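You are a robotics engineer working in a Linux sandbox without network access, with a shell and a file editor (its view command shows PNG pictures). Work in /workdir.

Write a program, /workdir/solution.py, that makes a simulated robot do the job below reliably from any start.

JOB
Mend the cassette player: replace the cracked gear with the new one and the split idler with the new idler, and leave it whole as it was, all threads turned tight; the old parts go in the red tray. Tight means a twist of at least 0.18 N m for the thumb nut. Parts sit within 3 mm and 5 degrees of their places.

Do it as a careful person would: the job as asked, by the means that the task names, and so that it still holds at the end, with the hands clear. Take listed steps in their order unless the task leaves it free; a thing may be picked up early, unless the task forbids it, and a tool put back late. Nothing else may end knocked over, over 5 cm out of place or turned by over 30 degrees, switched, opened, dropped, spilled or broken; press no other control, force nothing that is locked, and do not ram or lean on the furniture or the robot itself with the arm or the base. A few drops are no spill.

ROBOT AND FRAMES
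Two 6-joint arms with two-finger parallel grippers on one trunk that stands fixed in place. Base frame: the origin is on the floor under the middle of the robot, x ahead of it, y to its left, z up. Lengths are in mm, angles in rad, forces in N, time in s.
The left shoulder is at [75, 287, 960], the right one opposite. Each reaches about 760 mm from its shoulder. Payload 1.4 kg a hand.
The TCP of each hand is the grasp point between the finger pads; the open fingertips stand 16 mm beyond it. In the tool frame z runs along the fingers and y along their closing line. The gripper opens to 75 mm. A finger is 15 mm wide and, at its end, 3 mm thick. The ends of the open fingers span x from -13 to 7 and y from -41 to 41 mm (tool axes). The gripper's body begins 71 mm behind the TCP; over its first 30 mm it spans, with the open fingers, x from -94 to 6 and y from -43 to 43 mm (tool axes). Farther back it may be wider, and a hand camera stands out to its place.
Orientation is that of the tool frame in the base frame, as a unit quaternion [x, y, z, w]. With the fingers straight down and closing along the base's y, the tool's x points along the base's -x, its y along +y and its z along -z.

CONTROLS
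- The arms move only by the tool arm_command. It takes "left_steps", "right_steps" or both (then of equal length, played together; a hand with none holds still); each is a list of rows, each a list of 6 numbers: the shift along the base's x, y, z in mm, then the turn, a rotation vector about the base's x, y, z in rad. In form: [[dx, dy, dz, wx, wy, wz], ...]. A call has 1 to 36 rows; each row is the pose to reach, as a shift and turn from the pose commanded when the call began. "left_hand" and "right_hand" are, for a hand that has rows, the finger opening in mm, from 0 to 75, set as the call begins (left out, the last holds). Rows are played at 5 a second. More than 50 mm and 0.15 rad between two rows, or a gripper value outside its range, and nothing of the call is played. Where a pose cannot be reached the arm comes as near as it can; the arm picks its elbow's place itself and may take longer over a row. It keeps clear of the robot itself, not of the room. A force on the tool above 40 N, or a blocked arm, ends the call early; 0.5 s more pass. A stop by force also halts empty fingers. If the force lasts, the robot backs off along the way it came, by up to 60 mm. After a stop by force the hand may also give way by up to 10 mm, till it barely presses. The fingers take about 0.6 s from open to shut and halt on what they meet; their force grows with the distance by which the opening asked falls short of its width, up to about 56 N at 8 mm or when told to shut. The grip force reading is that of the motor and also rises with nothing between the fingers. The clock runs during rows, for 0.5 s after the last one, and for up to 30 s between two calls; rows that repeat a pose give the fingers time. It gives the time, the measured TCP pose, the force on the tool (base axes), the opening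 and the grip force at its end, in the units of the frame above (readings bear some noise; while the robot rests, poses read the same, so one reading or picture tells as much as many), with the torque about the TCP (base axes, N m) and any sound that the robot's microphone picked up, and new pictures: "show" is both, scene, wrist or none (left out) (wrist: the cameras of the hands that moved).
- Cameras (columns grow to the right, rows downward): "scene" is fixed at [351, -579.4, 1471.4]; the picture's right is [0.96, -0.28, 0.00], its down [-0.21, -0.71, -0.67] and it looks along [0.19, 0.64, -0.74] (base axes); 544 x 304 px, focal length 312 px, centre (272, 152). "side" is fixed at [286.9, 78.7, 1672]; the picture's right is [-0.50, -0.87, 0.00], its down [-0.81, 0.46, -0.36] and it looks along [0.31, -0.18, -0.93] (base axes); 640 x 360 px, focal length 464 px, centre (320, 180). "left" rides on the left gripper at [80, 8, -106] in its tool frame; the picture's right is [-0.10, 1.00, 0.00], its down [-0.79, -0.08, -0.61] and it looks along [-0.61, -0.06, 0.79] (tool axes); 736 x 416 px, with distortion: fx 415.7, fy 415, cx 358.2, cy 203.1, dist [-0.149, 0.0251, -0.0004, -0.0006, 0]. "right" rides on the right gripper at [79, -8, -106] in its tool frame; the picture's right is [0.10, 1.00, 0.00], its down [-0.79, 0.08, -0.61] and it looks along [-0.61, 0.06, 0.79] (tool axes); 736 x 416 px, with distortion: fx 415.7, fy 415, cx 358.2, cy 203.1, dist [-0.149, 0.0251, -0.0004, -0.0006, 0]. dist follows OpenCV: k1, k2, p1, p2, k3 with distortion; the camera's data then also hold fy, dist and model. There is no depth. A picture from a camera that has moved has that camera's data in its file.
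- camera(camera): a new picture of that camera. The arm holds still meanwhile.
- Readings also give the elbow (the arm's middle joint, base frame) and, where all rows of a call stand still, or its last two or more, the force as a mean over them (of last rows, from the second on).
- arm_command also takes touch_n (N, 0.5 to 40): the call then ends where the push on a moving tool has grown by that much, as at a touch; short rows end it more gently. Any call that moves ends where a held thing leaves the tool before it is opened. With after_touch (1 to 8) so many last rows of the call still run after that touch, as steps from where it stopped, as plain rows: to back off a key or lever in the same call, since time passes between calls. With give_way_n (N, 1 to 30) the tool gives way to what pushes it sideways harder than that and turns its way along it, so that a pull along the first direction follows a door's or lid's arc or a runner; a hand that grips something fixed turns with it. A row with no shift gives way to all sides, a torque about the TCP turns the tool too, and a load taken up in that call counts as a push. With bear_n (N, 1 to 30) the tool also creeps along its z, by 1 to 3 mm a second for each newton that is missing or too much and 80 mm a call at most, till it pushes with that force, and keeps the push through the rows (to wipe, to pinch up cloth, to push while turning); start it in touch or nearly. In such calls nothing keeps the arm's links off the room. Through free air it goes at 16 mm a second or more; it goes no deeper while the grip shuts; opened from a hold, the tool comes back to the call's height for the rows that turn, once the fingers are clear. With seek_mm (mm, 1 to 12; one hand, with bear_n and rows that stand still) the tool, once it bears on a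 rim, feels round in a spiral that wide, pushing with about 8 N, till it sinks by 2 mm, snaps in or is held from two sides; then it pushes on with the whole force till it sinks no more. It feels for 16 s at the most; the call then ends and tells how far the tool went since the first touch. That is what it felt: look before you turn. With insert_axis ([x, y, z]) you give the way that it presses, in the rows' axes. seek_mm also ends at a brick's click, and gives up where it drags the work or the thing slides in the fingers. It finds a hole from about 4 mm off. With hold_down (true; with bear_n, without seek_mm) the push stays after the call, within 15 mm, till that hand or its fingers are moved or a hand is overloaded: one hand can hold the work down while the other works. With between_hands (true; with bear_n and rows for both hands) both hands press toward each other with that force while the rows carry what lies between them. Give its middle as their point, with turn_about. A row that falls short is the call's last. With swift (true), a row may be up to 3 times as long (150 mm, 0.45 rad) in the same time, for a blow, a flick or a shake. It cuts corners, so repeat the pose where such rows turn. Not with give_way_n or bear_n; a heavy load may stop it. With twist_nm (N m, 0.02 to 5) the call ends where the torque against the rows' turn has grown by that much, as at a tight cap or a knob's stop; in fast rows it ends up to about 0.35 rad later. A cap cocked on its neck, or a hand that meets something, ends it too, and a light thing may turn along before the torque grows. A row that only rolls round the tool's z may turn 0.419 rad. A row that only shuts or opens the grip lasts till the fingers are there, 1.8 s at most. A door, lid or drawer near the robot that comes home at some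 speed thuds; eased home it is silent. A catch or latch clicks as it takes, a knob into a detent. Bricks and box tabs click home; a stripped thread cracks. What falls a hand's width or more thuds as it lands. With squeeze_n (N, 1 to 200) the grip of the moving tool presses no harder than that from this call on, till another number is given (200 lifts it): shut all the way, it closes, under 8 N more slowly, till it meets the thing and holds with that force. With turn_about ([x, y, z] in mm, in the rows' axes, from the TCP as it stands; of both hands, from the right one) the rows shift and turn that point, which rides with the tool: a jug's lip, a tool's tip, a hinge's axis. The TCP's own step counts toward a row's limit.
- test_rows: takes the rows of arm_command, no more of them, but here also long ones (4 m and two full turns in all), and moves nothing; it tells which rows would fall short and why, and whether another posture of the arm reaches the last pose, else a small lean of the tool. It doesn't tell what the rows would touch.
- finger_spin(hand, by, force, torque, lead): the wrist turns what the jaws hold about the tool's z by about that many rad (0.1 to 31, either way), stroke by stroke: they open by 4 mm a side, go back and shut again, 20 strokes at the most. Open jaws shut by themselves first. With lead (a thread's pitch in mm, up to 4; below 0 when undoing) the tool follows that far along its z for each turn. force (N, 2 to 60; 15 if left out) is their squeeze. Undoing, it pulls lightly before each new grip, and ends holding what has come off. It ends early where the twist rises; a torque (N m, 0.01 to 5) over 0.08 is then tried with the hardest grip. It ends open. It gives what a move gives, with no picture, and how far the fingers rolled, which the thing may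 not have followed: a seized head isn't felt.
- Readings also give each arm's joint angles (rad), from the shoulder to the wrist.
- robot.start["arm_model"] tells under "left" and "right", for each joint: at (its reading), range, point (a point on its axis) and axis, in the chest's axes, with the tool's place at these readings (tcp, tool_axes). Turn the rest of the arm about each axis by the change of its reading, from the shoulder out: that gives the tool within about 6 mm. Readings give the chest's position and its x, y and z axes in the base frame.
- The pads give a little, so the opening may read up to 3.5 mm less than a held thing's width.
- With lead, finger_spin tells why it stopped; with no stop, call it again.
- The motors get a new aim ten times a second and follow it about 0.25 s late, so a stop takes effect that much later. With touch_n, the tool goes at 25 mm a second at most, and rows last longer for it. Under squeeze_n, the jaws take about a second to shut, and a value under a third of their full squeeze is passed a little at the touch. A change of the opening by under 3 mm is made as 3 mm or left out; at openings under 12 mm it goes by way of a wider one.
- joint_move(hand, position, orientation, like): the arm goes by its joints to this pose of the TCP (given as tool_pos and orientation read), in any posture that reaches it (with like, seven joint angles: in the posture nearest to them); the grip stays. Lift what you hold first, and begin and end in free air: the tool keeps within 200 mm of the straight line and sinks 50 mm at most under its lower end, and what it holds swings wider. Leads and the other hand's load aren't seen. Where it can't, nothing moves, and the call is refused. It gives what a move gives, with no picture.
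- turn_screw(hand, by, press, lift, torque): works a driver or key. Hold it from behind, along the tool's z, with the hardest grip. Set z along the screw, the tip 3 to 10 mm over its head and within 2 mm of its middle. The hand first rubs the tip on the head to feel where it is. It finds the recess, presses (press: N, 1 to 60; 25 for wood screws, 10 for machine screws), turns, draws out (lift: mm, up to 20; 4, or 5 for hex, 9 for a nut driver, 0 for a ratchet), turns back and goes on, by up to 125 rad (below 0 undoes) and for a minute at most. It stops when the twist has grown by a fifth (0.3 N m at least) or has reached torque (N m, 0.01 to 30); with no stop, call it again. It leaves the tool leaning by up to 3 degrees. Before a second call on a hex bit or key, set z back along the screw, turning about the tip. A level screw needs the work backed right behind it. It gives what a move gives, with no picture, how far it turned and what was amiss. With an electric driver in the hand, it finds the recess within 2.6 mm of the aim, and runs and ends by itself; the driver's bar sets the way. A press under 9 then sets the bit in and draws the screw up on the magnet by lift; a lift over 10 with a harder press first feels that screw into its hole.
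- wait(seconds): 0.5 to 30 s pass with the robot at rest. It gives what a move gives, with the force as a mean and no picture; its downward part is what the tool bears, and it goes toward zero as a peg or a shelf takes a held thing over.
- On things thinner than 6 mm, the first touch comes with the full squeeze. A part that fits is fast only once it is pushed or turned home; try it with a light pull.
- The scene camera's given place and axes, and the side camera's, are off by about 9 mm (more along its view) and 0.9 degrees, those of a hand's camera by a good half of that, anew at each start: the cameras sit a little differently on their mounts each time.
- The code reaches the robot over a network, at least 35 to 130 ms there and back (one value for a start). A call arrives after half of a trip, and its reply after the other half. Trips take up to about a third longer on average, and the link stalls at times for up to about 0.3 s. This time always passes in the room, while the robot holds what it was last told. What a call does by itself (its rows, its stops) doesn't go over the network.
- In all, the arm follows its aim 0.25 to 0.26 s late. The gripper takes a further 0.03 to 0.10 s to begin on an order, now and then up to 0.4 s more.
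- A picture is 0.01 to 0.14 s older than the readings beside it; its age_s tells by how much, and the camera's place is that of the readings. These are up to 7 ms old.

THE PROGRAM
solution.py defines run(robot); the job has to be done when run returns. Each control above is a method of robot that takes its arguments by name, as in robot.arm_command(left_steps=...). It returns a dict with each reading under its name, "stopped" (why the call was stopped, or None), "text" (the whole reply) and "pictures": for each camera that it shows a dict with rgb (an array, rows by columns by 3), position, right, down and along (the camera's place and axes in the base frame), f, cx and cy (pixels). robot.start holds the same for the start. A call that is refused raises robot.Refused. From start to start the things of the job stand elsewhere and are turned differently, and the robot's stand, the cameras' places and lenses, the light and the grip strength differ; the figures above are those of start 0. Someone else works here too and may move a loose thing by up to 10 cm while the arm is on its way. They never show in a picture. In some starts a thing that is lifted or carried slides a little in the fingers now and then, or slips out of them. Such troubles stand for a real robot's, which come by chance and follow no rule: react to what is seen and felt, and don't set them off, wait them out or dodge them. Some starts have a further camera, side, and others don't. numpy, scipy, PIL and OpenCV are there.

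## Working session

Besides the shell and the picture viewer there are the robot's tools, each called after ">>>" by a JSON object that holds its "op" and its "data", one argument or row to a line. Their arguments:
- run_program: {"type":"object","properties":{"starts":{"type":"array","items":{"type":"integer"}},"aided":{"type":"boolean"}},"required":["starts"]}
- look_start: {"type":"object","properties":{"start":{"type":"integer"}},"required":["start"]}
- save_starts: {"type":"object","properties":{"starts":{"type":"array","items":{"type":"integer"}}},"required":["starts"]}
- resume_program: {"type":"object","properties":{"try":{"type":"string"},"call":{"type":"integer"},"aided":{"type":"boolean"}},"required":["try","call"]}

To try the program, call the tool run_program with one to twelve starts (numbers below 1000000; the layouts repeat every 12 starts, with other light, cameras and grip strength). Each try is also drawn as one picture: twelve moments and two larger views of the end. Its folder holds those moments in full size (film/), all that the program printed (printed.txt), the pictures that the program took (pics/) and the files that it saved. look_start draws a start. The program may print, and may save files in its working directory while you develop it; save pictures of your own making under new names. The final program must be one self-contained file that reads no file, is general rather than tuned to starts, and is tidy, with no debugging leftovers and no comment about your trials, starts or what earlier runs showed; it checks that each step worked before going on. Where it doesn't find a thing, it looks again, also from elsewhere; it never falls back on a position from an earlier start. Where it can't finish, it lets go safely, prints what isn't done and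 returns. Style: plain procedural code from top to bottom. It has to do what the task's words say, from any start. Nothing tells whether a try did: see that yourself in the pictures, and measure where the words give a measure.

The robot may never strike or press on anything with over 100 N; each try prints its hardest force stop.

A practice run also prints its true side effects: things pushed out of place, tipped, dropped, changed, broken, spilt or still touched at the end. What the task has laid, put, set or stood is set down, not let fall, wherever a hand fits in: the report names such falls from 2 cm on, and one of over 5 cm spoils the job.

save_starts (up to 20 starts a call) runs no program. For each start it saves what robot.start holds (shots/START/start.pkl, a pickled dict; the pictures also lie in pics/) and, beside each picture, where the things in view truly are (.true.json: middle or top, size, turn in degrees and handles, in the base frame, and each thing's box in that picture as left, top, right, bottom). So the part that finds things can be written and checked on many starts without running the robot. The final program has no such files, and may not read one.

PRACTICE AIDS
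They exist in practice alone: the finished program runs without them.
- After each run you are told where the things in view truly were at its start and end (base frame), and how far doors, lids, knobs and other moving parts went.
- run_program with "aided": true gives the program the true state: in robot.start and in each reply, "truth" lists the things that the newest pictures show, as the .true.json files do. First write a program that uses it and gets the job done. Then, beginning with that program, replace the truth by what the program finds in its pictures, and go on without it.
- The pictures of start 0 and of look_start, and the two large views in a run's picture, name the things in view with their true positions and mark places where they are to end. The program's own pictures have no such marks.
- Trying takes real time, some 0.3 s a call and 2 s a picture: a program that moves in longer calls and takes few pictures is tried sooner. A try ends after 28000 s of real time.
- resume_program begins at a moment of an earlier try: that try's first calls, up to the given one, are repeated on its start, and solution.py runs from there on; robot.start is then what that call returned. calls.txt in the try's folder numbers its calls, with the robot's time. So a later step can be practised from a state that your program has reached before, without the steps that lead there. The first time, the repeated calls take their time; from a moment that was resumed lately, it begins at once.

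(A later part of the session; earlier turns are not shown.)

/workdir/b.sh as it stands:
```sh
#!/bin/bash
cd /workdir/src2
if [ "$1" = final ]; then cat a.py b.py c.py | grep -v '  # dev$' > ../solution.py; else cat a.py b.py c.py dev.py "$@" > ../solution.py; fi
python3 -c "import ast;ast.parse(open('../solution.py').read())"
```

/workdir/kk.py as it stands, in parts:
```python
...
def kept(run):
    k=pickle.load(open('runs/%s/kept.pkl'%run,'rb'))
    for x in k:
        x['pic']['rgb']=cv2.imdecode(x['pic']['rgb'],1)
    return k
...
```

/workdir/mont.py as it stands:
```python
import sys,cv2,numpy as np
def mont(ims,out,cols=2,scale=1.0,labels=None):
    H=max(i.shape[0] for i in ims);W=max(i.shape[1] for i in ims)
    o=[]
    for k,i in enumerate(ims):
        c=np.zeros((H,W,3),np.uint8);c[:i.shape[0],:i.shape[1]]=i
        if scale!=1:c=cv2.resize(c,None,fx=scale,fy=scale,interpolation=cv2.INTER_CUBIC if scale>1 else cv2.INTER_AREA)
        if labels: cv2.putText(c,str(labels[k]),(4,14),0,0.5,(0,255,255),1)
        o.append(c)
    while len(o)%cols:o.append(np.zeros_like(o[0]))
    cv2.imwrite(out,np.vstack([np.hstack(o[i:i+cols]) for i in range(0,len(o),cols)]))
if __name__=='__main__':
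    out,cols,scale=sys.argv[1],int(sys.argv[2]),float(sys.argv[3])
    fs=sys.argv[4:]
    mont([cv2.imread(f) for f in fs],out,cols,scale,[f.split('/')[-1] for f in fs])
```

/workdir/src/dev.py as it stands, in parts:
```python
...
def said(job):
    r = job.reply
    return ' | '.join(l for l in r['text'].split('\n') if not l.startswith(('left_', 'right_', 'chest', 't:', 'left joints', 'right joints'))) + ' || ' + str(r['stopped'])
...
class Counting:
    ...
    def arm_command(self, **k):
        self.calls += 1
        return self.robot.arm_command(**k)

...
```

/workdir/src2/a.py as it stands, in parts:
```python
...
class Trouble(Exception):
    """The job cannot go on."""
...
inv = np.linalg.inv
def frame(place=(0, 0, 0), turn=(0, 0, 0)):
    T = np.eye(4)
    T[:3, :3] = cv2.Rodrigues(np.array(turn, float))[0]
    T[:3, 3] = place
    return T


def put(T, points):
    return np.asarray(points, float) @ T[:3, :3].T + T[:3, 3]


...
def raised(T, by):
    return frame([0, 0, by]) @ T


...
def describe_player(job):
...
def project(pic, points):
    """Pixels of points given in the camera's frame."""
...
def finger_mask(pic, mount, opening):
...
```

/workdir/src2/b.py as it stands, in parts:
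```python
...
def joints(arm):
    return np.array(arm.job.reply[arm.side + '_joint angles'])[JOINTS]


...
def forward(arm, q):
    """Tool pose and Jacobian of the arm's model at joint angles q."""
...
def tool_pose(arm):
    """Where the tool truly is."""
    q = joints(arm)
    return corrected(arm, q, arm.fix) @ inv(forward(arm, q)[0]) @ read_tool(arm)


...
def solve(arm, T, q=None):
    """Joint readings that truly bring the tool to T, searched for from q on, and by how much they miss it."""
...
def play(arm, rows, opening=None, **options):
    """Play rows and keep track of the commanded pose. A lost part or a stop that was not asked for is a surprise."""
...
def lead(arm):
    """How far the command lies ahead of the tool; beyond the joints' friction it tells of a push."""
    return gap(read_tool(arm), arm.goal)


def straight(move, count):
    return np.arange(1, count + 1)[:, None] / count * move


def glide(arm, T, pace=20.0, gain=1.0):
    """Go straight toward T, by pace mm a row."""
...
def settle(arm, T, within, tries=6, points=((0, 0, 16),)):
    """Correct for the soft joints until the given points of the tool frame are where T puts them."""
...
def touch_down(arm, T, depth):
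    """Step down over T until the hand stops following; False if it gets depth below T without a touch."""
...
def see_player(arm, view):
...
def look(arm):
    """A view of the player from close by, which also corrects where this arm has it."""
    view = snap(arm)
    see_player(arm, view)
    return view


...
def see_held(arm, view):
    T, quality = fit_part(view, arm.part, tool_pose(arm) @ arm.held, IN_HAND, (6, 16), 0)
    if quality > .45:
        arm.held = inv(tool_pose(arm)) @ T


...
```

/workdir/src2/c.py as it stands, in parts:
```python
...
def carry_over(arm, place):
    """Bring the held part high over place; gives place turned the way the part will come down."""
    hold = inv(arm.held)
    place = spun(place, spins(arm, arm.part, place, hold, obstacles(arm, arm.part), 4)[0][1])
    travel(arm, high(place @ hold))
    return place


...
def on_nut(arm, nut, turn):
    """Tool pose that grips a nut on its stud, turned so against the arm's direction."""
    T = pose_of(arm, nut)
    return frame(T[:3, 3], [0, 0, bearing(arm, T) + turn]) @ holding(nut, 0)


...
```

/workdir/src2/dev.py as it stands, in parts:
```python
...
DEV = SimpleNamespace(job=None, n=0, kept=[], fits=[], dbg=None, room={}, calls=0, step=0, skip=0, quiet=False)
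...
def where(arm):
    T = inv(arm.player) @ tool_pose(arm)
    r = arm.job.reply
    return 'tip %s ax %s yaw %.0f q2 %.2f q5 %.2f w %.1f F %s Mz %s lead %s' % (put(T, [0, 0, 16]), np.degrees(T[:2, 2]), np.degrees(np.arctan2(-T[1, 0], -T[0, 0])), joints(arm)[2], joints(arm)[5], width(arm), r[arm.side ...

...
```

```bash
cd /workdir && cat > off.py <<'E'
import pickle,cv2,numpy as np,sys,subprocess
src=''.join(open('/workdir/src2/'+f).read() for f in ('a.py','b.py','c.py','dev.py'))
exec(compile(src,'sol','exec'))
DEV.quiet=True
def log(*a): pass
def load(run):
    return pickle.load(open(f'/workdir/runs/{run}/kept.pkl','rb'))
def mkview(k):
    pic=dict(k['pic']); pic['rgb']=cv2.imdecode(pic['rgb'],1)
    return SimpleNamespace(pic=pic,cam=k['tool']@k['mount'],hidden=finger_mask(pic,k['mount'],k['width']))
def mkjob(k):
    job=SimpleNamespace(); describe_player(job)
    for p,(n,f,u,pl) in zip(job.parts,k['parts']):
        p.fitted,p.up,p.place=f,u,pl
    arm=SimpleNamespace(job=job,player=k['player'],mount=k['mount'],held=k['held'],part=next((p for p in job.parts if p.name==k['part']),None))
    return job,arm
def overlay(view,items,box=None,s=3):
    im=(255*(view.pic['rgb'][:,:,::-1]/255.)**.7).astype(np.uint8)
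    x0,y0,x1,y1=box or (0,0,im.shape[1],im.shape[0])
    im=cv2.resize(im[y0:y1,x0:x1],None,fx=s,fy=s,interpolation=cv2.INTER_CUBIC)
    for pts,col in items:
        for p in project(view.pic,put(inv(view.cam),pts)):
            cv2.circle(im,(int((p[0]-x0+.5)*s),int((p[1]-y0+.5)*s)),1,col,-1)
    return im
def ring(T,x,y,r,z,n=36):
    a=np.linspace(0,2*np.pi,n,endpoint=False)
    return put(T,np.c_[x+r*np.cos(a),y+r*np.sin(a),np.full(n,z)])
E
cat > tmp1.py <<'E'
exec(open('off.py').read())
from mont import mont
ims=[];lab=[]
for s in (1,9,6,7,0,2):
    K=load(f'025_start{s}')
    ks=[k for k in K if k['part']=='new idler' and np.linalg.norm((inv(k['player'])@k['tool']@k['held'])[:2,3]-[20.5,20.3])<8 and (inv(k['player'])@k['tool']@k['held'])[2,3]<75]
    k=ks[0]; v=mkview(k); job,arm=mkjob(k); see_player(arm,v)
    P=arm.player; H=k['tool']@k['held']
    ims.append(overlay(v,[(ring(P,20.5,20.3,6,33),(0,255,0)),(ring(P,20.5,20.3,2.2,33,12),(0,255,0)),(ring(H,0,0,11.6,9),(0,0,255)),(ring(H,0,0,17.5,9),(0,0,255)),(ring(H,0,0,17.5,0),(255,0,0)),(ring(H,0,0,2.6,9,12),(0,0,255))],(270,70,440,240),3)); lab.append(str(s))
mont(ims,'v/a.png',3,1,lab)
E
python3 tmp1.py && echo ok
```

```text
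ok
```

View /workdir/v/a.png

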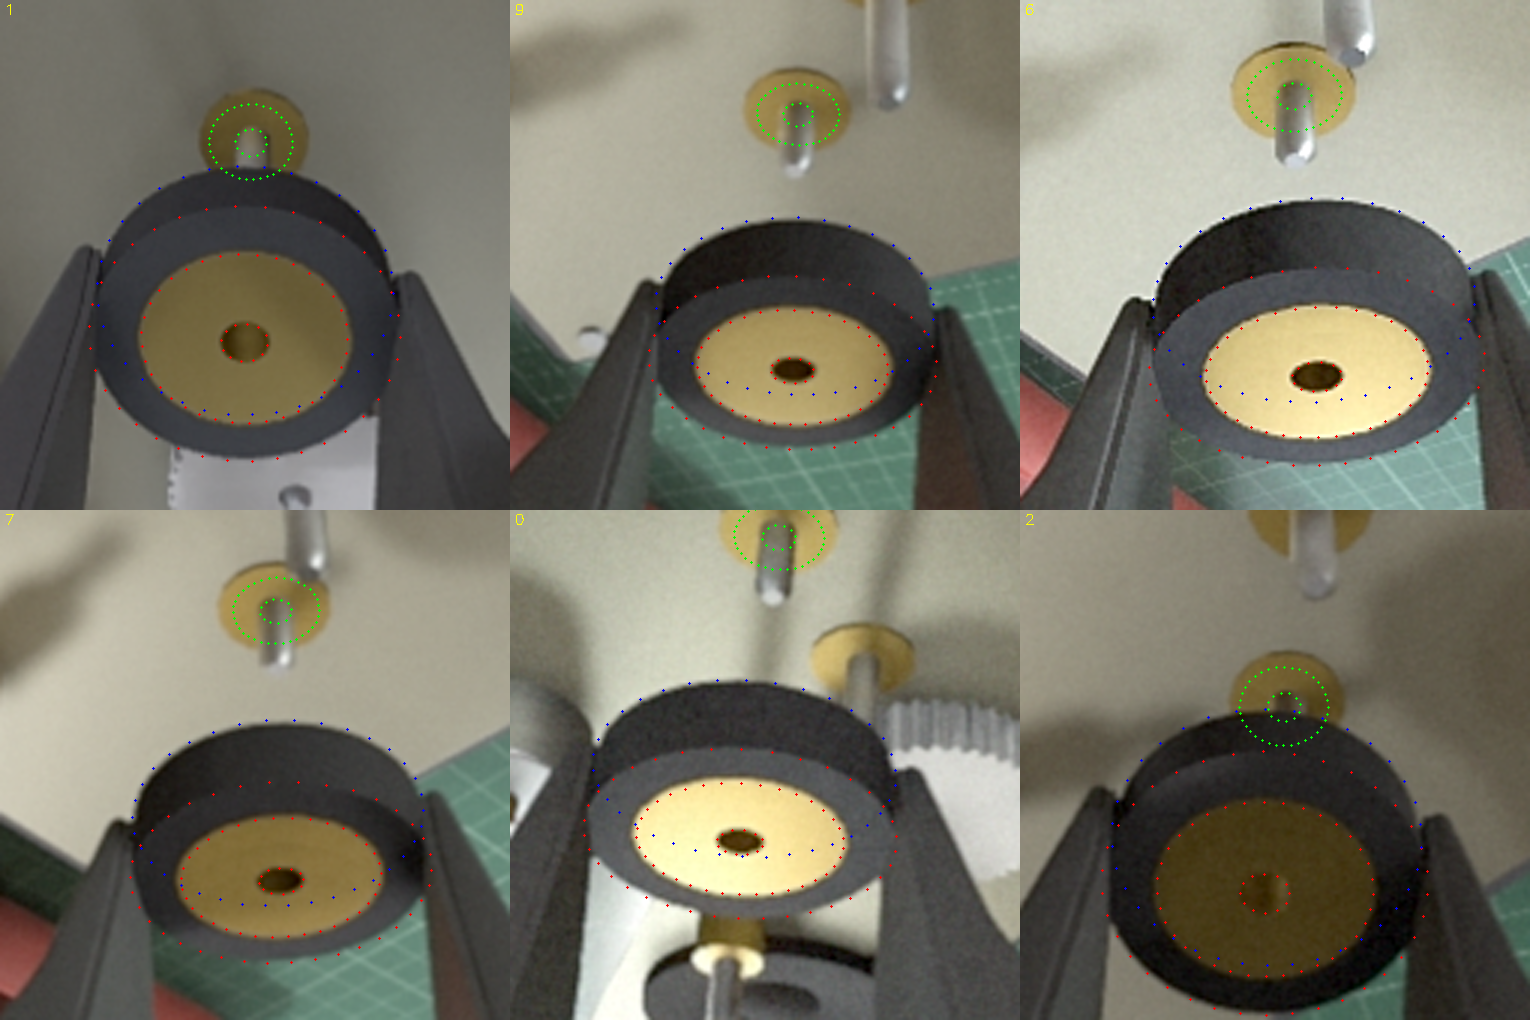

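```bash
cd /workdir && grep '=== step' runs/025_start9/log.txt runs/025_start6/log.txt | cut -c1-100 | tail -14; sed -n 1,3p runs/025_start9/calls.txt; cat > src2/x_seek.py <<'E'

def thread_on(arm, depth):
    part = arm.part
    seat = inv(arm.player) @ carry_over(arm, arm.player @ part.seat)
    mouth = raised(seat, part.pin - seat[2, 3])
    holes = [[0, 0, 0]]
    def aim(above, aside=(0, 0)):
        return arm.player @ frame([*aside, above]) @ mouth @ inv(arm.held)
    def offset():
        return (put(inv(arm.player) @ tool_pose(arm) @ arm.held, holes) - put(mouth, holes)).ravel()
    glide(arm, aim(22), 12)
    see_held(arm, look(arm))
    glide(arm, aim(6), 6)
    for aside in ((0,0),(1.5,0),(-1.5,0),(0,1.5),(0,-1.5),(0,0)):
        see_held(arm, look(arm))
        settle(arm, aim(3, aside), .5, 8, put(arm.held, holes))
        log('   hover', aside, offset(), lead(arm)[:3], 'held', arm.held[:3, 3])
        if touch_down(arm, aim(0, aside), depth):
            log('   CAUGHT', offset(), lead(arm)[:3])
            look(arm)
            log('   CAUGHT seen', offset())
            t = arm.job.reply['t']
            arm.job.reply = arm.job.robot.arm_command(**{arm.side + '_steps': [[0] * 6] * 3}, bear_n=4, seek_mm=3, insert_axis=[0, 0, -1])
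            DEV.said()
            log('   SOUGHT', '%.1f s' % (arm.job.reply['t'] - t), offset(), lead(arm)[:3], where(arm))
            look(arm)
            log('   SOUGHT seen', offset())
            see_held(arm, look(arm))
        else:
            look(arm)
            log('   on', offset())
        glide(arm, aim(7), 3)
        log('   up', offset(), lead(arm)[:3])
        glide(arm, aim(7), 3)
        log('   up', offset(), lead(arm)[:3])
    raise Trouble('test over')
E
./b.sh x_seek.py; echo /workdir/runs/025_start9/ck8.pkl > resume.txt
```

```text
runs/025_start9/log.txt: 786 #141 === step 7 scrap split idler call 458
runs/025_start9/log.txt: 823 #148 === step 8 mount new idler call 485
runs/025_start6/log.txt:   0 #0 === step 0 prepare None call 0
runs/025_start6/log.txt:  72 #44 === step 1 park outer thumb nut call 46
runs/025_start6/log.txt: 368 #83 === step 2 park inner thumb nut call 201
runs/025_start6/log.txt: 607 #111 === step 3 park bridge bar call 323
runs/025_start6/log.txt: 642 #118 === step 4 park reel wheel call 349
runs/025_start6/log.txt: 675 #125 === step 5 scrap cracked gear call 376
runs/025_start6/log.txt: 709 #132 === step 6 mount new gear call 401
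runs/025_start6/log.txt: 769 #149 === step 7 scrap split idler call 455
runs/025_start6/log.txt: 804 #156 === step 8 mount new idler call 479
runs/025_start6/log.txt: 982 #217 === step 9 mount reel wheel call 660
runs/025_start6/log.txt:1053 #234 === step 10 mount bridge bar call 726
runs/025_start6/log.txt:1094 #243 === step 11 mount outer thumb nut call 761
1 2.6 s arm_command
2 4.5 s arm_command
3 5.5 s arm_command
```

>>> {"op": "resume_program", "data": {
  "try": "025_start9",
  "call": 485,
  "aided": true
}}

```text
start 9: the program ran to its end; ended at 1125 s after 191 calls; force stops 0; side effects: none; picture: runs/026_start9/film.png
truly, at the start (base frame, mm): cassette player middle [514.0, -93.0, 776.0], turned -106.0 degrees; gear middle [510.0, 165.0, 748.0], turned -90.0 degrees; idler middle [529.0, 235.0, 748.0], turned 130.0 degrees; reel wheel middle [513.0, -129.0, 782.0], turned -106.0 degrees; bridge bar middle [513.0, -129.0, 797.0], turned -106.0 degrees; thumb nut middle [530.0, -66.0, 808.0], turned -106.0 degrees; thumb nut middle [495.0, -191.0, 808.0], turned -106.0 degrees; cracked gear middle [498.0, -100.0, 777.0], turned -106.0 degrees; split idler middle [527.0, -154.0, 777.0], turned -106.0 degrees; deck scrap top [604.0, -331.0, 744.0], turned -79.0 degrees; blue tray middle [575.0, 185.0, 746.0], turned -90.0 degrees; red tray middle [604.0, -331.0, 752.0], turned -79.0 degrees
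truly, at the end (base frame, mm): cassette player middle [448.0, -115.0, 776.0], turned -91.0 degrees; gear middle [435.0, -126.0, 777.0], turned -154.0 degrees; idler middle [385.0, -333.0, 744.0], turned 101.0 degrees; reel wheel middle [428.0, -453.0, 749.0], turned -51.0 degrees; bridge bar middle [471.0, -432.0, 744.0], turned 133.0 degrees; thumb nut middle [455.0, -347.0, 747.0], turned -147.0 degrees; thumb nut middle [445.0, -286.0, 747.0], turned -121.0 degrees; cracked gear middle [552.0, -317.0, 748.0], turned -70.0 degrees; split idler middle [553.0, -376.0, 748.0], turned -113.0 degrees; deck scrap top [596.0, -336.0, 744.0], turned -79.0 degrees; red tray middle [596.0, -336.0, 752.0], turned -79.0 degrees; blue tray middle [575.0, 184.0, 746.0], turned -90.0 degrees; orange t-shirt middle [691.0, 433.0, 781.0], its own corners (two of the hem, then the upper outer ends) [[690.0, 422.0, 783.0], [698.0, 426.0, 745.0], [710.0, 492.0, 745.0], [748.0, 390.0, 745.0]], the middle of its top edge [752.0, 438.0, 746.0], 17% lying open
Stopped: test over. Not done: fit the new idler; put back the reel wheel; put back the bridge bar; screw the outer thumb nut on tight; screw the inner thumb nut on tight; check the cracked gear in the red tray; check the split idler in the red tray; slide the player back.
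```

```bash
cd /workdir && awk '/hover/{p=1} p' runs/026_start9/log.txt | grep -v -E ' look | see ' | cut -c1-330 | head -50
```

```text
 904 #159    hover (0, 0) [-0.8 -0.5  3. ] [1.1 0.7 3.9] held [ 3.6 -0.3 15.2]
 908 #159    CAUGHT [-1.   0.9  0.1] [-1.8 -0.6 -8.8]
 909 #160    CAUGHT seen [0.7 1.6 0.7]
 926 #160 SAID the right tool went since the first touch: [0.5, 0.0, 0.0]
 926 #160    SOUGHT 17.3 s [0.1 2.4 0.7] [-1.9 -0.6 -8. ] tip [22.1 26.  46.7] ax [ 7.8 18.5] yaw 61 q2 1.54 q5 0.71 w 33.9 F [0.0, -1.2, 8.9] Mz 0.02 lead [-1.9 -0.6 -8.  -0.7  3.4 -0.4]
 927 #161    SOUGHT seen [0.4 3.  0.9]
 930 #163    up [1.2 3.  1.2] [-4.6 -0.  -2.1]
 931 #163    up [0.1 1.  1.2] [-5.6 -0.   3.7]
 938 #165    hover (1.5, 0) [ 2.1 -6.7  1.2] [11.9 -1.4 14.5] held [ 3.7 -0.2 15.1]
 944 #165    CAUGHT [ 2.2 -4.6  0.6] [22.8  2.4 -5.5]
 945 #166    CAUGHT seen [ 0.9 -6.5  0.8]
 962 #166 SAID the right tool went since the first touch: [0.7, 0.2, -0.7]
 962 #166    SOUGHT 16.9 s [-0.4 -5.4  0.1] [23.1  1.5 -3.1] tip [21.7 18.3 46.2] ax [ 7.8 19.5] yaw 61 q2 1.61 q5 0.72 w 33.9 F [-3.2, -1.1, 7.8] Mz 0.03 lead [23.1  1.5 -3.1 -0.6  2.9  0.4]
 963 #167    SOUGHT seen [ 0.5 -4.3  0.1]
 966 #169    up [ 1.6 -3.6  0.5] [26.4  3.1  3. ]
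 967 #169    up [ 1.6 -3.4  0.7] [29.5  4.7  8.9]
 974 #171    hover (-1.5, 0) [-2.  -0.4  0.7] [41.   7.9 20.9] held [ 3.7 -0.2 15.1]
 982 #172    on [ -1.1  -1.4 -11.3]
 984 #172    up [ 0.2 -0.7 -8.9] [44.3  6.8 20.8]
 986 #172    up [-0.7 -1.3 -1.1] [45.3  6.1 28.5]
 993 #174    hover (0, 1.5) [-0.2  1.4  4.5] [35.5  4.5 14.8] held [ 3.7 -0.1 15.1]
1000 #174    CAUGHT [-0.3  2.5 -0.1] [32.   2.3 -8.2]
1001 #175    CAUGHT seen [-0.1  3.4  0.6]
1018 #175 SAID the right tool went since the first touch: [0.5, 0.1, 0.0]
1018 #175    SOUGHT 16.9 s [-1.   4.   0.6] [32.   1.5 -7.6] tip [21.3 27.7 46.6] ax [ 8.8 17.7] yaw 61 q2 1.50 q5 0.73 w 33.9 F [-3.4, -0.7, 7.5] Mz 0.01 lead [32.   1.5 -7.6 -0.1  3.3  0.4]
1019 #176    SOUGHT seen [-0.   4.6  0.7]
1021 #178    up [-0.   4.5  0.9] [27.7  1.2 -1.3]
1022 #178    up [-0.4  2.3  1.1] [25.5  0.6  4.6]
1030 #180    hover (0, -1.5) [ 1.1 -7.9  2. ] [44.6  3.6 15.4] held [ 3.7 -0.3 15.1]
1037 #180    CAUGHT [ 1.9 -5.2 -0.3] [56.2  7.1 -6.9]
1038 #181    CAUGHT seen [ 0.2 -7.2  0.6]
1055 #181 SAID the right tool went since the first touch: [0.7, 0.2, -0.8]
1055 #181    SOUGHT 16.9 s [-0.4 -5.9  0. ] [56.5  6.2 -4.6] tip [21.7 17.8 46.1] ax [ 7.8 20.4] yaw 61 q2 1.64 q5 0.72 w 33.9 F [-7.3, -2.9, 7.9] Mz -0.06 lead [56.5  6.2 -4.6 -0.4  3.   0.1]
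1056 #182    SOUGHT seen [-0.3 -4.9  0.1]
1059 #184    up [ 1.1 -4.4  0.8] [60.6  6.7  0.9]
1060 #184    up [ 0.6 -4.2  1.4] [64.5  7.3  6.1]
1068 #186    hover (0, 0) [-0.7  2.8  2.5] [70.4  4.7 16.7] held [ 3.7 -0.1 15.1]
1075 #186    CAUGHT [-0.3  2.5  0.1] [61.8  1.6 -7.9]
1076 #187    CAUGHT seen [-1.4  2.8  0.6]
1093 #187 SAID the right tool went since the first touch: [0.4, 0.0, 0.0]
1093 #187    SOUGHT 17.0 s [-3.7  3.1  0.7] [62.1 -0.7 -7.5] tip [18.5 26.7 46.7] ax [ 9.2 18.3] yaw 61 q2 1.52 q5 0.73 w 33.6 F [-4.0, -3.6, 9.3] Mz 0.03 lead [62.1 -0.7 -7.5 -0.4  4.   0.6]
1094 #188    SOUGHT seen [-1.   3.9  0.6]
1096 #190    up [-1.1  3.5  0.5] [58.9 -2.1 -0.9]
1097 #190    up [1.1 2.8 0.5] [56.2 -1.2  5.7]
1097 #190 TROUBLE test over
1101 #190 spot new idler [ 418. -336.] yaw 0.0 room 13 cost 42 [376]
1103 #190 BIG LEAD [80.5 -0.8 17.8 -0.2 -0.5 -0.2]
1116 #191 lay new idler True [ 0.7 -0.8 -1. ] [76.6  3.  -8.6] [ 418.7 -336.8  739. ]
1125 #191 BIG LEAD [77.6  0.8 17.8  0.4 -0.2 -0.3]
1125 #191 END cpu 8 calls 676 pics 31
```

```bash
cd /workdir && cat > src2/x_seek.py <<'E'

def thread_on(arm, depth):
    part = arm.part
    seat = inv(arm.player) @ carry_over(arm, arm.player @ part.seat)
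    mouth = raised(seat, part.pin - seat[2, 3])
    holes = [[0, 0, 0]]
    def aim(above, aside=(0, 0)):
        return arm.player @ frame([*aside, above]) @ mouth @ inv(arm.held)
    def offset():
        return (put(arm.player @ inv(arm.player) @ tool_pose(arm) @ arm.held, holes) - put(arm.player @ mouth, holes)).ravel()
    glide(arm, aim(22), 12)
    see_held(arm, look(arm))
    glide(arm, aim(6), 6)
    see_held(arm, look(arm))
    settle(arm, aim(3, (0, 0)), .5, 8, put(arm.held, holes))
    P = arm.player
    def show(tag):
        look(arm)
        seen = offset()
        arm.player = P
        log('X', tag, 'read', offset(), 'seen', seen, 'lead', lead(arm)[:3], 'F', arm.job.reply[arm.side + '_contact_force'], 'dq', np.degrees(joints(arm) - q0) * 10)
    q0 = joints(arm)
    show('start')
    for k in range(7):
        play(arm, straight([0, 0, -2, 0, 0, 0], 1)); show('down')
    for shift in ((0, 0), (0, 0), (2, 0), (2, 0), (-4, 2), (0, -4)):
        play(arm, straight([*shift, 22, 0, 0, 0], 3)); show('up %s' % (shift,))
        play(arm, straight([0, 0, -12, 0, 0, 0], 4)); show('down12')
        play(arm, straight([0, 0, -4, 0, 0, 0], 2)); show('down4')
        play(arm, straight([0, 0, -6, 0, 0, 0], 3)); show('down6')
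    play(arm, straight([0, 0, 22, 0, 0, 0], 3))
    raise Trouble('test over')
E
./b.sh x_seek.py
```

```text
(no output)
```

>>> {"op": "resume_program", "data": {
  "try": "025_start9",
  "call": 485
}}

```text
start 9: the program ran to its end; ended at 995 s after 137 calls; force stops 0; side effects: none; picture: runs/027_start9/film.png
truly, at the start (base frame, mm): cassette player middle [514.0, -93.0, 776.0], turned -106.0 degrees; gear middle [510.0, 165.0, 748.0], turned -90.0 degrees; idler middle [529.0, 235.0, 748.0], turned 130.0 degrees; reel wheel middle [513.0, -129.0, 782.0], turned -106.0 degrees; bridge bar middle [513.0, -129.0, 797.0], turned -106.0 degrees; thumb nut middle [530.0, -66.0, 808.0], turned -106.0 degrees; thumb nut middle [495.0, -191.0, 808.0], turned -106.0 degrees; cracked gear middle [498.0, -100.0, 777.0], turned -106.0 degrees; split idler middle [527.0, -154.0, 777.0], turned -106.0 degrees; deck scrap top [604.0, -331.0, 744.0], turned -79.0 degrees; blue tray middle [575.0, 185.0, 746.0], turned -90.0 degrees; red tray middle [604.0, -331.0, 752.0], turned -79.0 degrees
truly, at the end (base frame, mm): cassette player middle [454.0, -115.0, 776.0], turned -88.0 degrees; gear middle [442.0, -126.0, 777.0], turned -152.0 degrees; idler middle [420.0, -318.0, 744.0], turned -104.0 degrees; reel wheel middle [428.0, -453.0, 749.0], turned -51.0 degrees; bridge bar middle [471.0, -432.0, 744.0], turned 133.0 degrees; thumb nut middle [455.0, -347.0, 747.0], turned -147.0 degrees; thumb nut middle [445.0, -286.0, 747.0], turned -121.0 degrees; cracked gear middle [552.0, -317.0, 748.0], turned -70.0 degrees; split idler middle [553.0, -376.0, 748.0], turned -113.0 degrees; deck scrap top [596.0, -336.0, 744.0],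 turned -79.0 degrees; red tray middle [596.0, -336.0, 752.0], turned -79.0 degrees; blue tray middle [576.0, 184.0, 746.0], turned -90.0 degrees; orange t-shirt middle [691.0, 433.0, 781.0], its own corners (two of the hem, then the upper outer ends) [[690.0, 422.0, 783.0], [698.0, 426.0, 745.0], [710.0, 492.0, 745.0], [748.0, 390.0, 745.0]], the middle of its top edge [752.0, 438.0, 746.0], 17% lying open
Stopped: test over. Not done: fit the new idler; put back the reel wheel; put back the bridge bar; screw the outer thumb nut on tight; screw the inner thumb nut on tight; check the cracked gear in the red tray; check the split idler in the red tray; slide the player back.
```

```bash
cd /workdir && grep ' X ' runs/027_start9/log.txt | cut -c11-200
```

```text
X start read [ 0.1 -0.4  1. ] seen [ 0.5 -0.6  0.7] lead [-0.1  0.9  1.8] F [2.6, 0.1, -0.6] dq [ 1.1 -1.1  1.1 -2.3  2.9  0. ]
X down read [ 0.1 -0.3  1. ] seen [ 0.5 -0.6  0.7] lead [-0.1  0.8 -0.2] F [2.8, 0.3, 0.1] dq [ 1.1 -1.1  1.1 -2.3  2.9  0. ]
X down read [ 0.1 -0.3  1. ] seen [ 0.4 -0.6  0.7] lead [-0.1  0.8 -2.2] F [2.7, 0.3, 1.1] dq [ 1.1 -1.1  1.7 -2.3  2.9  0. ]
X down read [ 0.1 -0.2  0.9] seen [ 0.5 -0.5  0.7] lead [-0.1  0.7 -4.1] F [2.3, 0.8, 2.8] dq [ 2.3 -1.1  1.7 -2.9  2.9  0. ]
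X down read [ 0.1 -0.2  0.9] seen [ 0.5 -0.4  0.7] lead [-0.1  0.7 -6.1] F [2.0, 0.8, 2.5] dq [ 2.3 -1.1  1.7 -2.9  4.   0. ]
X down read [ 0.2 -0.1  0.8] seen [ 0.6 -0.3  0.7] lead [-0.2  0.6 -8. ] F [2.8, 0.8, 5.0] dq [ 2.3 -1.1  2.9 -4.   4.   0. ]
X down read [ 0.2 -0.1  0.8] seen [ 0.7 -0.3  0.7] lead [ -0.2   0.6 -10. ] F [2.2, -0.6, 4.4] dq [ 2.3 -1.1  2.9 -4.   4.   0. ]
X down read [0.1 0.2 0.5] seen [ 0.7 -0.2  0.7] lead [ -0.1   0.3 -11.7] F [2.0, 0.5, 5.2] dq [ 2.3 -1.1  2.9 -5.2  4.   0. ]
X up (0, 0) read [-3.5 -1.3  4.1] seen [-3.3 -1.6  3.8] lead [3.4 1.7 6.5] F [-0.4, 0.6, -1.8] dq [ 2.3 -7.4  2.9  6.9  2.9  0. ]
X down12 read [1.6 0.5 2.6] seen [2.  0.2 2.3] lead [-1.4  0.1 -3.6] F [0.6, -0.2, 1.3] dq [ 2.3 -5.2  5.2 -9.2  4.   0. ]
X down4 read [1.7 0.5 0.8] seen [2.  0.4 0.7] lead [-1.5  0.1 -5.8] F [-0.3, 0.5, 1.8] dq [  2.3  -3.4   5.7 -10.9   4.    0. ]
X down6 read [1.8 0.6 0.6] seen [2.1 0.5 0.6] lead [ -1.6   0.  -11.6] F [1.3, -0.3, 4.7] dq [  2.3  -3.4   6.9 -12.    4.    0. ]
X up (0, 0) read [-2.7 -1.3  4.1] seen [-2.8 -1.3  3.8] lead [2.7 1.7 6.5] F [-0.5, -0.3, -2.1] dq [ 1.1 -6.3  1.7  6.9  4.   0. ]
X down12 read [0.8 0.2 1.5] seen [1.  0.1 1.3] lead [-0.6  0.4 -2.5] F [0.1, 0.5, 0.5] dq [ 2.3 -5.2  8.  -9.7  4.   0. ]
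X down4 read [0.5 0.2 1. ] seen [0.8 0.1 0.7] lead [-0.4  0.4 -6. ] F [0.1, 0.3, 2.5] dq [ 2.3 -4.   8.  -9.7  4.   0. ]
X down6 read [0.6 0.1 0.9] seen [0.9 0.2 0.6] lead [ -0.5   0.5 -11.9] F [-0.8, -0.5, 5.2] dq [  2.3  -4.    8.  -10.9   4.    0. ]
X up (2, 0) read [ 1.  -0.4  6.4] seen [ 0.6 -0.   5.8] lead [1.  0.9 4.4] F [-0.9, 0.1, -0.8] dq [ 1.1 -3.4 -8.  10.9  4.   0. ]
X down12 read [3.5 0.4 2.1] seen [3.2 1.1 2. ] lead [-1.3  0.2 -3.1] F [0.6, -0.6, 1.5] dq [ 1.1 -1.1  0.  -5.7  4.   0. ]
X down4 read [2.7 0.6 1.2] seen [2.8 1.  0.7] lead [-0.6  0.  -6.2] F [0.1, 0.2, 2.9] dq [ 1.1  0.6  0.  -6.9  4.   0. ]
X down6 read [2.6 0.7 0.8] seen [2.9 1.  0.6] lead [ -0.5  -0.1 -11.8] F [0.8, -0.6, 5.4] dq [ 1.1  0.6  0.  -6.9  4.   0. ]
X up (2, 0) read [ 1.7 -0.1  5.1] seen [1.6 0.5 4.9] lead [2.2 0.7 5.6] F [0.4, 0.3, -1.8] dq [  1.1   0.6 -13.2  12.    4.   -0.6]
X down12 read [5.1 1.2 1.4] seen [5.  1.8 1.1] lead [-1.  -0.5 -2.4] F [-0.8, -0.9, 0.9] dq [ 1.1  4.  -9.2 -2.9  4.  -0.6]
X down4 read [5.4 1.2 1. ] seen [5.1 1.8 0.7] lead [-1.3 -0.5 -6. ] F [-1.1, 0.2, 2.2] dq [ 1.1  4.6 -9.2 -4.   4.  -0.6]
X down6 read [5.4 1.2 0.8] seen [5.2 1.9 0.7] lead [ -1.3  -0.5 -11.8] F [1.7, 0.8, 5.4] dq [ 1.1  4.6 -8.  -5.2  4.  -0.6]
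X up (-4, 2) read [0.7 1.1 7. ] seen [1.  0.8 6.6] lead [-0.7  1.5  3.8] F [3.2, 0.2, 0.2] dq [ 2.9 -5.2 -6.3  9.2  4.   1.1]
X down12 read [1.  2.4 1.8] seen [1.3 2.4 1.4] lead [-0.9  0.3 -2.8] F [-0.6, -0.5, 0.7] dq [ 4.  -3.4  2.9 -6.9  4.   2.3]
X down4 read [1.1 2.5 0.8] seen [1.1 2.4 0.6] lead [-1.   0.2 -5.8] F [-0.9, -0.5, 2.5] dq [ 4.  -3.4  5.2 -9.7  4.   2.3]
X down6 read [1.1 2.7 0.7] seen [1.1 2.5 0.6] lead [ -1.    0.  -11.7] F [-1.1, -0.7, 4.3] dq [ 4.  -3.4  5.7 -9.7  4.   2.3]
X up (0, -4) read [-2.8 -1.3  4.3] seen [-3.5  0.4  3.6] lead [ 2.7 -0.3  6.4] F [0.3, -0.2, -1.9] dq [ 2.3 -7.4  5.2  4.   4.   0. ]
X down12 read [ 0.7 -0.   2.1] seen [0.4 1.5 1.8] lead [-0.5 -1.4 -3.1] F [-0.2, 0.4, 1.6] dq [  2.3  -6.3   9.7 -10.9   4.    0. ]
X down4 read [0.6 0.1 0.7] seen [0.5 1.5 0.7] lead [-0.4 -1.5 -5.7] F [0.0, -0.2, 1.4] dq [  1.1  -5.2  10.9 -13.8   4.    0. ]
X down6 read [ 0.7 -0.   0.6] seen [0.6 1.4 0.6] lead [ -0.5  -1.4 -11.6] F [-0.1, 0.3, 4.8] dq [  1.1  -5.2  10.9 -13.8   4.   -0.6]
```

```bash
cd /workdir && awk '/=== step 11/{p=1} p' runs/025_start6/log.txt | cut -c1-170 | head -32; echo; awk '/=== step 2/{p=1} p' runs/025_start4/log.txt | cut -c1-230 | head -24
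```

```text
1094 #243 === step 11 mount outer thumb nut call 761
1094 #243 take outer thumb nut right pitch 0.0 cost 1.0 d 362 turn 0.3
1098 #244    see outer thumb nut 0.85 0.69 0.85 0.69 [ 1.6 -0.9 -0.4 -0.   0.   0. ]
1100 #245    see outer thumb nut 0.85 0.70 0.85 0.70 [-0.3 -0.6  0.9  0.   0.  -0. ]
1107 #245    floor True 5.3 4.6 [-2.2 -0.2 -7.2]
1111 #246    see outer thumb nut 0.54 0.44 0.54 0.44 [-3. -2. -0. -0. -0.  0.]
1111 #246    held [ 2.  -0.3 20.5] tip [141.6 -58.4   9.3] ax [ 0.1 -0.4] yaw 122 q2 1.67 q5 -0.30 w 24.2 F [1.5, 0.6, 0.0] Mz 0.01 lead [ 2.9  1.1  0.8  0.3 -0.4  0.1]
1119 #247    look 0.75 [-1.3  1.3 -0.5 -0.1  0.1  0.2]
1119 #248    see outer thumb nut 0.37 0.41 0.41 0.40 [-0.3  0.7 -0.   0.2  0.1 -0. ]
1121 #249    look 0.76 [ 0.6 -0.4 -0.1 -0.1 -0.2 -0.1]
1121 #250    see outer thumb nut 0.41 0.54 0.40 0.54 [ 0.1 -1.  -0.  -0.9 -0.  -0. ]
1125 #250    hover 0 [-0.3 -0.3  4. ] [0. 0.] [ 2.6  1.3 -8.2] held [ 3.  -0.2 20.5]
1126 #250    CAUGHT [0.7 0.2 3.8] [  2.1   2.2 -11.9]
1127 #251    look 0.78 [ 0.4 -0.3 -0.6 -0.  -0.  -0.1]
1127 #252    see outer thumb nut 0.36 0.54 0.46 0.51 [-0.  -0.1 -0.  -0.8 -0.  -0. ]
1130 #253    look 0.77 [-0.3 -0.4  0.6  0.   0.   0. ]
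1130 #254    see outer thumb nut 0.47 0.54 0.47 0.54 [ 0.  -0.1 -0.  -0.7 -0.  -0. ]
1131 #254    hover 1 [0.4 0.  4.5] [-0.  0.] [ 0.7  0.7 -2.1] held [ 3.2 -0.1 20.5]
1132 #254    CAUGHT [0.7 0.2 4.2] [ 0.7  1.1 -5.8]
1133 #255    look 0.76 [ 0.1  0.2 -0.2  0.3  0.   0. ]
1133 #256    see outer thumb nut 0.48 0.54 0.48 0.54 [-0.  -0.1 -0.  -0.6 -0.  -0. ]
1136 #257    look 0.76 [ 0.3 -0.1  0.3 -0.   0.  -0. ]
1136 #258    see outer thumb nut 0.48 0.48 0.48 0.53 [-0.1 -0.1  0.  -0.4  0.1 -0. ]
1136 #258    hover 2 [ 0.4 -0.6  4.8] [ 0.1 -0.8] [ 0.2  0.8 -2. ] held [ 3.4 -0.  20.5]
1138 #258    CAUGHT [ 0.4 -0.9  4.3] [ 0.4  1.1 -5.5]
1138 #259    look 0.75 [-0.5  0.3 -0.1  0.1  0.1  0.1]
1138 #260    see outer thumb nut 0.49 0.52 0.49 0.54 [-0.  -0.1 -0.  -0.3  0.1 -0. ]
1141 #261    look 0.75 [ 0.3 -0.4  0.1 -0.1 -0.  -0.1]
1141 #262    see outer thumb nut 0.49 0.50 0.49 0.55 [-0.  -0.  -0.  -0.2  0.1 -0. ]
1147 #262    hover 3 [-0.   1.6  4.3] [0.6 0.8] [ 4.1  2.2 -7.5] held [ 3.4  0.  20.5]
1148 #262    CAUGHT [0.2 1.8 4.1] [  3.6   2.1 -11.4]
1149 #263    look 0.76 [ 0.4  0.  -0.6  0.1 -0.   0.1]

 320 #75 === step 2 park inner thumb nut call 170
 320 #75 spot inner thumb nut [ 448. -330.] yaw 0.0 room 34 cost 10 [364]
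 325 #76    look 0.76 [-0.5  2.6  0.5 -0.2 -0.1  0.1]
 327 #77    look 0.75 [-0.3  0.7  0.   0.2  0.1  0.1]
 327 #78    see inner thumb nut 0.68 0.67 0.68 0.67 [ 0.4 -0.4 -1.2  0.4  0.1  0. ]
 327 #78    sits True 0.68 up -1.2
 337 #78    undo rise 2.8 tip [-63.9  -1.3  71.1] ax [ 0.3 -1. ] yaw -153 q2 1.00 q5 -1.41 w 23.8 F [0.3, 0.0, -1.7] Mz -0.02 lead [ 2.4  1.7  9.   0.1 -1.   0.2] TRUE 809.0 79.0
 345 #79    look 0.75 [ 0.6 -1.8  0.3 -0.   0.1 -0.2]
 345 #80    see inner thumb nut 0.66 0.66 0.66 0.66 [ 0.1 -0.1 -0.1  0.2  0.1 -0. ]
 345 #80    sits True 0.66 up -0.1
 355 #80    undo rise -5.1 tip [-66.3  -4.4  64.7] ax [ 0.1 -1.9] yaw -153 q2 0.99 q5 -1.40 w 23.9 F [3.4, 2.3, -0.9] Mz -0.11 lead [ 3.3 -1.8 10.5 -0.2 -2.   0.4] TRUE 809.0 -105.0
 363 #81    look 0.71 [ 2.5  1.6 -0.1  0.1 -0.1 -1.2]
 363 #82    see inner thumb nut 0.73 0.54 0.73 0.54 [ 0.1 -0.   0.4  0.1  0.2  0. ]
 363 #82    sits True 0.73 up 0.4
 371 #82    undo rise -3.6 tip [-63.8  -6.4  63.4] ax [-0.1 -1.7] yaw -152 q2 1.00 q5 -1.41 w 23.9 F [10.8, 6.6, 0.2] Mz -0.07 lead [ 4.8 -1.3 10.4 -0.1 -2.   0.3] TRUE 810.0 66.0
 380 #83    look 0.70 [ 0.6  1.2  0.1  0.   0.2 -0. ]
 380 #84    see inner thumb nut 0.72 0.59 0.72 0.58 [ 0.3 -0.2 -0.2  0.2  0.2 -0. ]
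 380 #84    sits True 0.72 up 0.2
 384 #84 REFUSED row 10 steps farther than a row can; nothing moved
 384 #84 SURPRISE way tip [-63.9   0.7  67.8] ax [0.2 0. ] yaw 37 q2 0.98 q5 1.41 w 23.8 F [0.0, 0.2, 0.7] Mz -0.01 lead [-0.8 -1.2 -3.   0.1  0.4 -0.1] [('thumb nut', [500.0, -79.0, 810.0], 66.0, 0), ('thumb nut', [435.0, -282.0,
 391 #85    look 0.74 [-0.1  2.4  0.   0.  -1.  -0. ]
 391 #86    see inner thumb nut 0.76 0.68 0.76 0.68 [ 0.3 -0.4  2.3  0.1  0.1  0. ]
 391 #86    sits True 0.76 up 2.4
 391 #86 spot inner thumb nut [ 448. -330.] yaw 0.0 room 34 cost 10 [364]
```

```bash
cd /workdir && cat > tmp2.py <<'E'
exec(open('off.py').read())
job,k,_,_=pickle.load(open('runs/025_start4/ck2.pkl','rb'))
arm=job.right; nut=job.nuts[1]
print(arm.fix[:6]*57.3, arm.fix[6:9], arm.fix[9:12]*57.3, arm.fix[12:15], arm.fix[15:]*57.3)
np.set_printoptions(precision=2)
q=None
for turn in np.linspace(-1.5,1.5,7):
    T=on_nut(arm,nut,turn)
    q,m=solve(arm,T,q); q2,m2=solve(arm,T)
    print(q,round(m,2),q2,round(m2,2),forward(arm,q)[0][:3,3])
E
python3 tmp2.py; grep -n -A3 'REFUSED' runs/025_start4/log.txt | cut -c1-200 | sed -n 1,3p; grep 'undo rise' runs/025_start4/log.txt | cut -c1-120 | head -14; python3 mont.py v/a.png 2 1 runs/025_start6/d245.jpg runs/025_start6/d246.jpg runs/025_start4/d082.jpg runs/025_start4/d083.jpg
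```

```text
[-0.5  0.3  0.9  2.7 -1.  -0. ] [30.1  9.8 -1.5] [ 0.2 -0.6  0.6] [-1.3  0.2  0.2] [ 0.1 -0.2 -0. ]
[0.39 0.95 1.05 1.08 1.58 1.41] 0.0 [0.39 0.95 1.05 1.08 1.58 1.41] 0.0 [496.02 -74.26 825.34]
[0.41 1.06 0.84 1.18 1.58 0.93] 0.04 [0.41 1.06 0.84 1.19 1.58 0.93] 0.0 [495.21 -74.68 824.3 ]
[0.44 1.17 0.63 1.29 1.58 0.46] 0.02 [0.44 1.17 0.63 1.29 1.58 0.46] 0.09 [494.68 -74.99 823.76]
[ 0.48  1.23  0.52  1.35  1.59 -0.  ] 0.01 [ 0.48  1.23  0.52  1.35  1.59 -0.  ] 0.01 [494.56 -75.07 823.79]
[ 0.52  1.17  0.62  1.29  1.59 -0.46] 0.03 [ 0.52  1.17  0.62  1.29  1.59 -0.46] 0.09 [495.01 -74.8  824.42]
[ 0.56  1.07  0.83  1.19  1.59 -0.93] 0.06 [ 0.56  1.07  0.83  1.19  1.59 -0.93] 0.01 [495.74 -74.24 825.49]
[ 0.57  0.95  1.04  1.09  1.59 -1.41] 0.02 [ 0.57  0.95  1.04  1.09  1.59 -1.41] 0.0 [496.58 -73.57 826.83]
132: 384 #84 REFUSED row 10 steps farther than a row can; nothing moved
133- 384 #84 SURPRISE way tip [-63.9   0.7  67.8] ax [0.2 0. ] yaw 37 q2 0.98 q5 1.41 w 23.8 F [0.0, 0.2, 0.7] Mz -0.01 lead [-0.8 -1.2 -3.   0.1  0.4 -0.1] [('thumb nut', [500.0, -79.0, 810.0], 66.0,
134- 391 #85    look 0.74 [-0.1  2.4  0.   0.  -1.  -0. ]
  95 #50    undo rise 1.9 tip [64.9 -0.9 70.7] ax [-0.3 -0. ] yaw -169 q2 1.45 q5 -1.39 w 23.9 F [11.9, 4.5, -0.6] Mz -0
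 111 #52    undo rise 1.5 tip [65.8 -1.4 70. ] ax [-0.5 -1.9] yaw -169 q2 1.40 q5 -1.38 w 23.9 F [2.0, 0.9, -0.1] Mz -0.
 129 #54    undo rise 1.1 tip [62.5 -1.3 69.9] ax [-1.2 -0. ] yaw -168 q2 1.46 q5 -1.39 w 23.9 F [7.8, 4.0, 0.3] Mz -0.0
 146 #56    undo rise 2.2 tip [63.9 -1.  70.5] ax [-0.1 -1.4] yaw -168 q2 1.40 q5 -1.39 w 24.1 F [12.3, 4.1, -2.9] Mz -0
 163 #58    undo rise 2.2 tip [61.1 -1.8 72.6] ax [-0.7 -1.7] yaw -168 q2 1.40 q5 -1.39 w 23.9 F [10.5, 3.1, -0.2] Mz -0
 181 #60    undo rise 1.1 tip [62.5 -1.8 72.6] ax [-0.7 -0.2] yaw -169 q2 1.44 q5 -1.38 w 24.2 F [0.7, 0.3, -0.2] Mz -0.
 197 #62    undo rise 2.3 tip [61.2 -1.7 73.4] ax [-0.8 -1.5] yaw -169 q2 1.40 q5 -1.39 w 24.2 F [11.8, 4.4, -0.2] Mz 0.
 213 #64    undo rise 1.9 tip [64.2 -2.4 73.5] ax [-1.5 -3. ] yaw -169 q2 1.38 q5 -1.40 w 24.2 F [-8.3, -2.3, -0.7] Mz -
 230 #66    undo rise 1.2 tip [62.2 -2.6 73. ] ax [-0.7 -0.9] yaw -168 q2 1.43 q5 -1.40 w 24.4 F [-6.6, -1.4, -0.9] Mz -
 248 #68    undo rise 1.5 tip [63.5 -2.6 75.3] ax [-0.3 -1.9] yaw -168 q2 1.39 q5 -1.39 w 23.9 F [-1.6, 0.0, -0.4] Mz -0
 266 #70    undo rise 1.5 tip [62.9 -1.4 74.3] ax [-0.8 -0.6] yaw -168 q2 1.43 q5 -1.39 w 24.2 F [2.1, 1.5, 1.6] Mz -0.1
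 284 #72    undo rise 1.9 tip [64.5 -2.3 74.6] ax [-0.2 -2.6] yaw -169 q2 1.37 q5 -1.39 w 24.2 F [-3.7, -0.3, -1.6] Mz -
 303 #74    undo rise 7.4 tip [63.2 -0.6 79. ] ax [-0.7 -0.4] yaw -168 q2 1.42 q5 -1.40 w 24.1 F [-0.5, 0.4, -1.9] Mz -0
 337 #78    undo rise 2.8 tip [-63.9  -1.3  71.1] ax [ 0.3 -1. ] yaw -153 q2 1.00 q5 -1.41 w 23.8 F [0.3, 0.0, -1.7] Mz 
```

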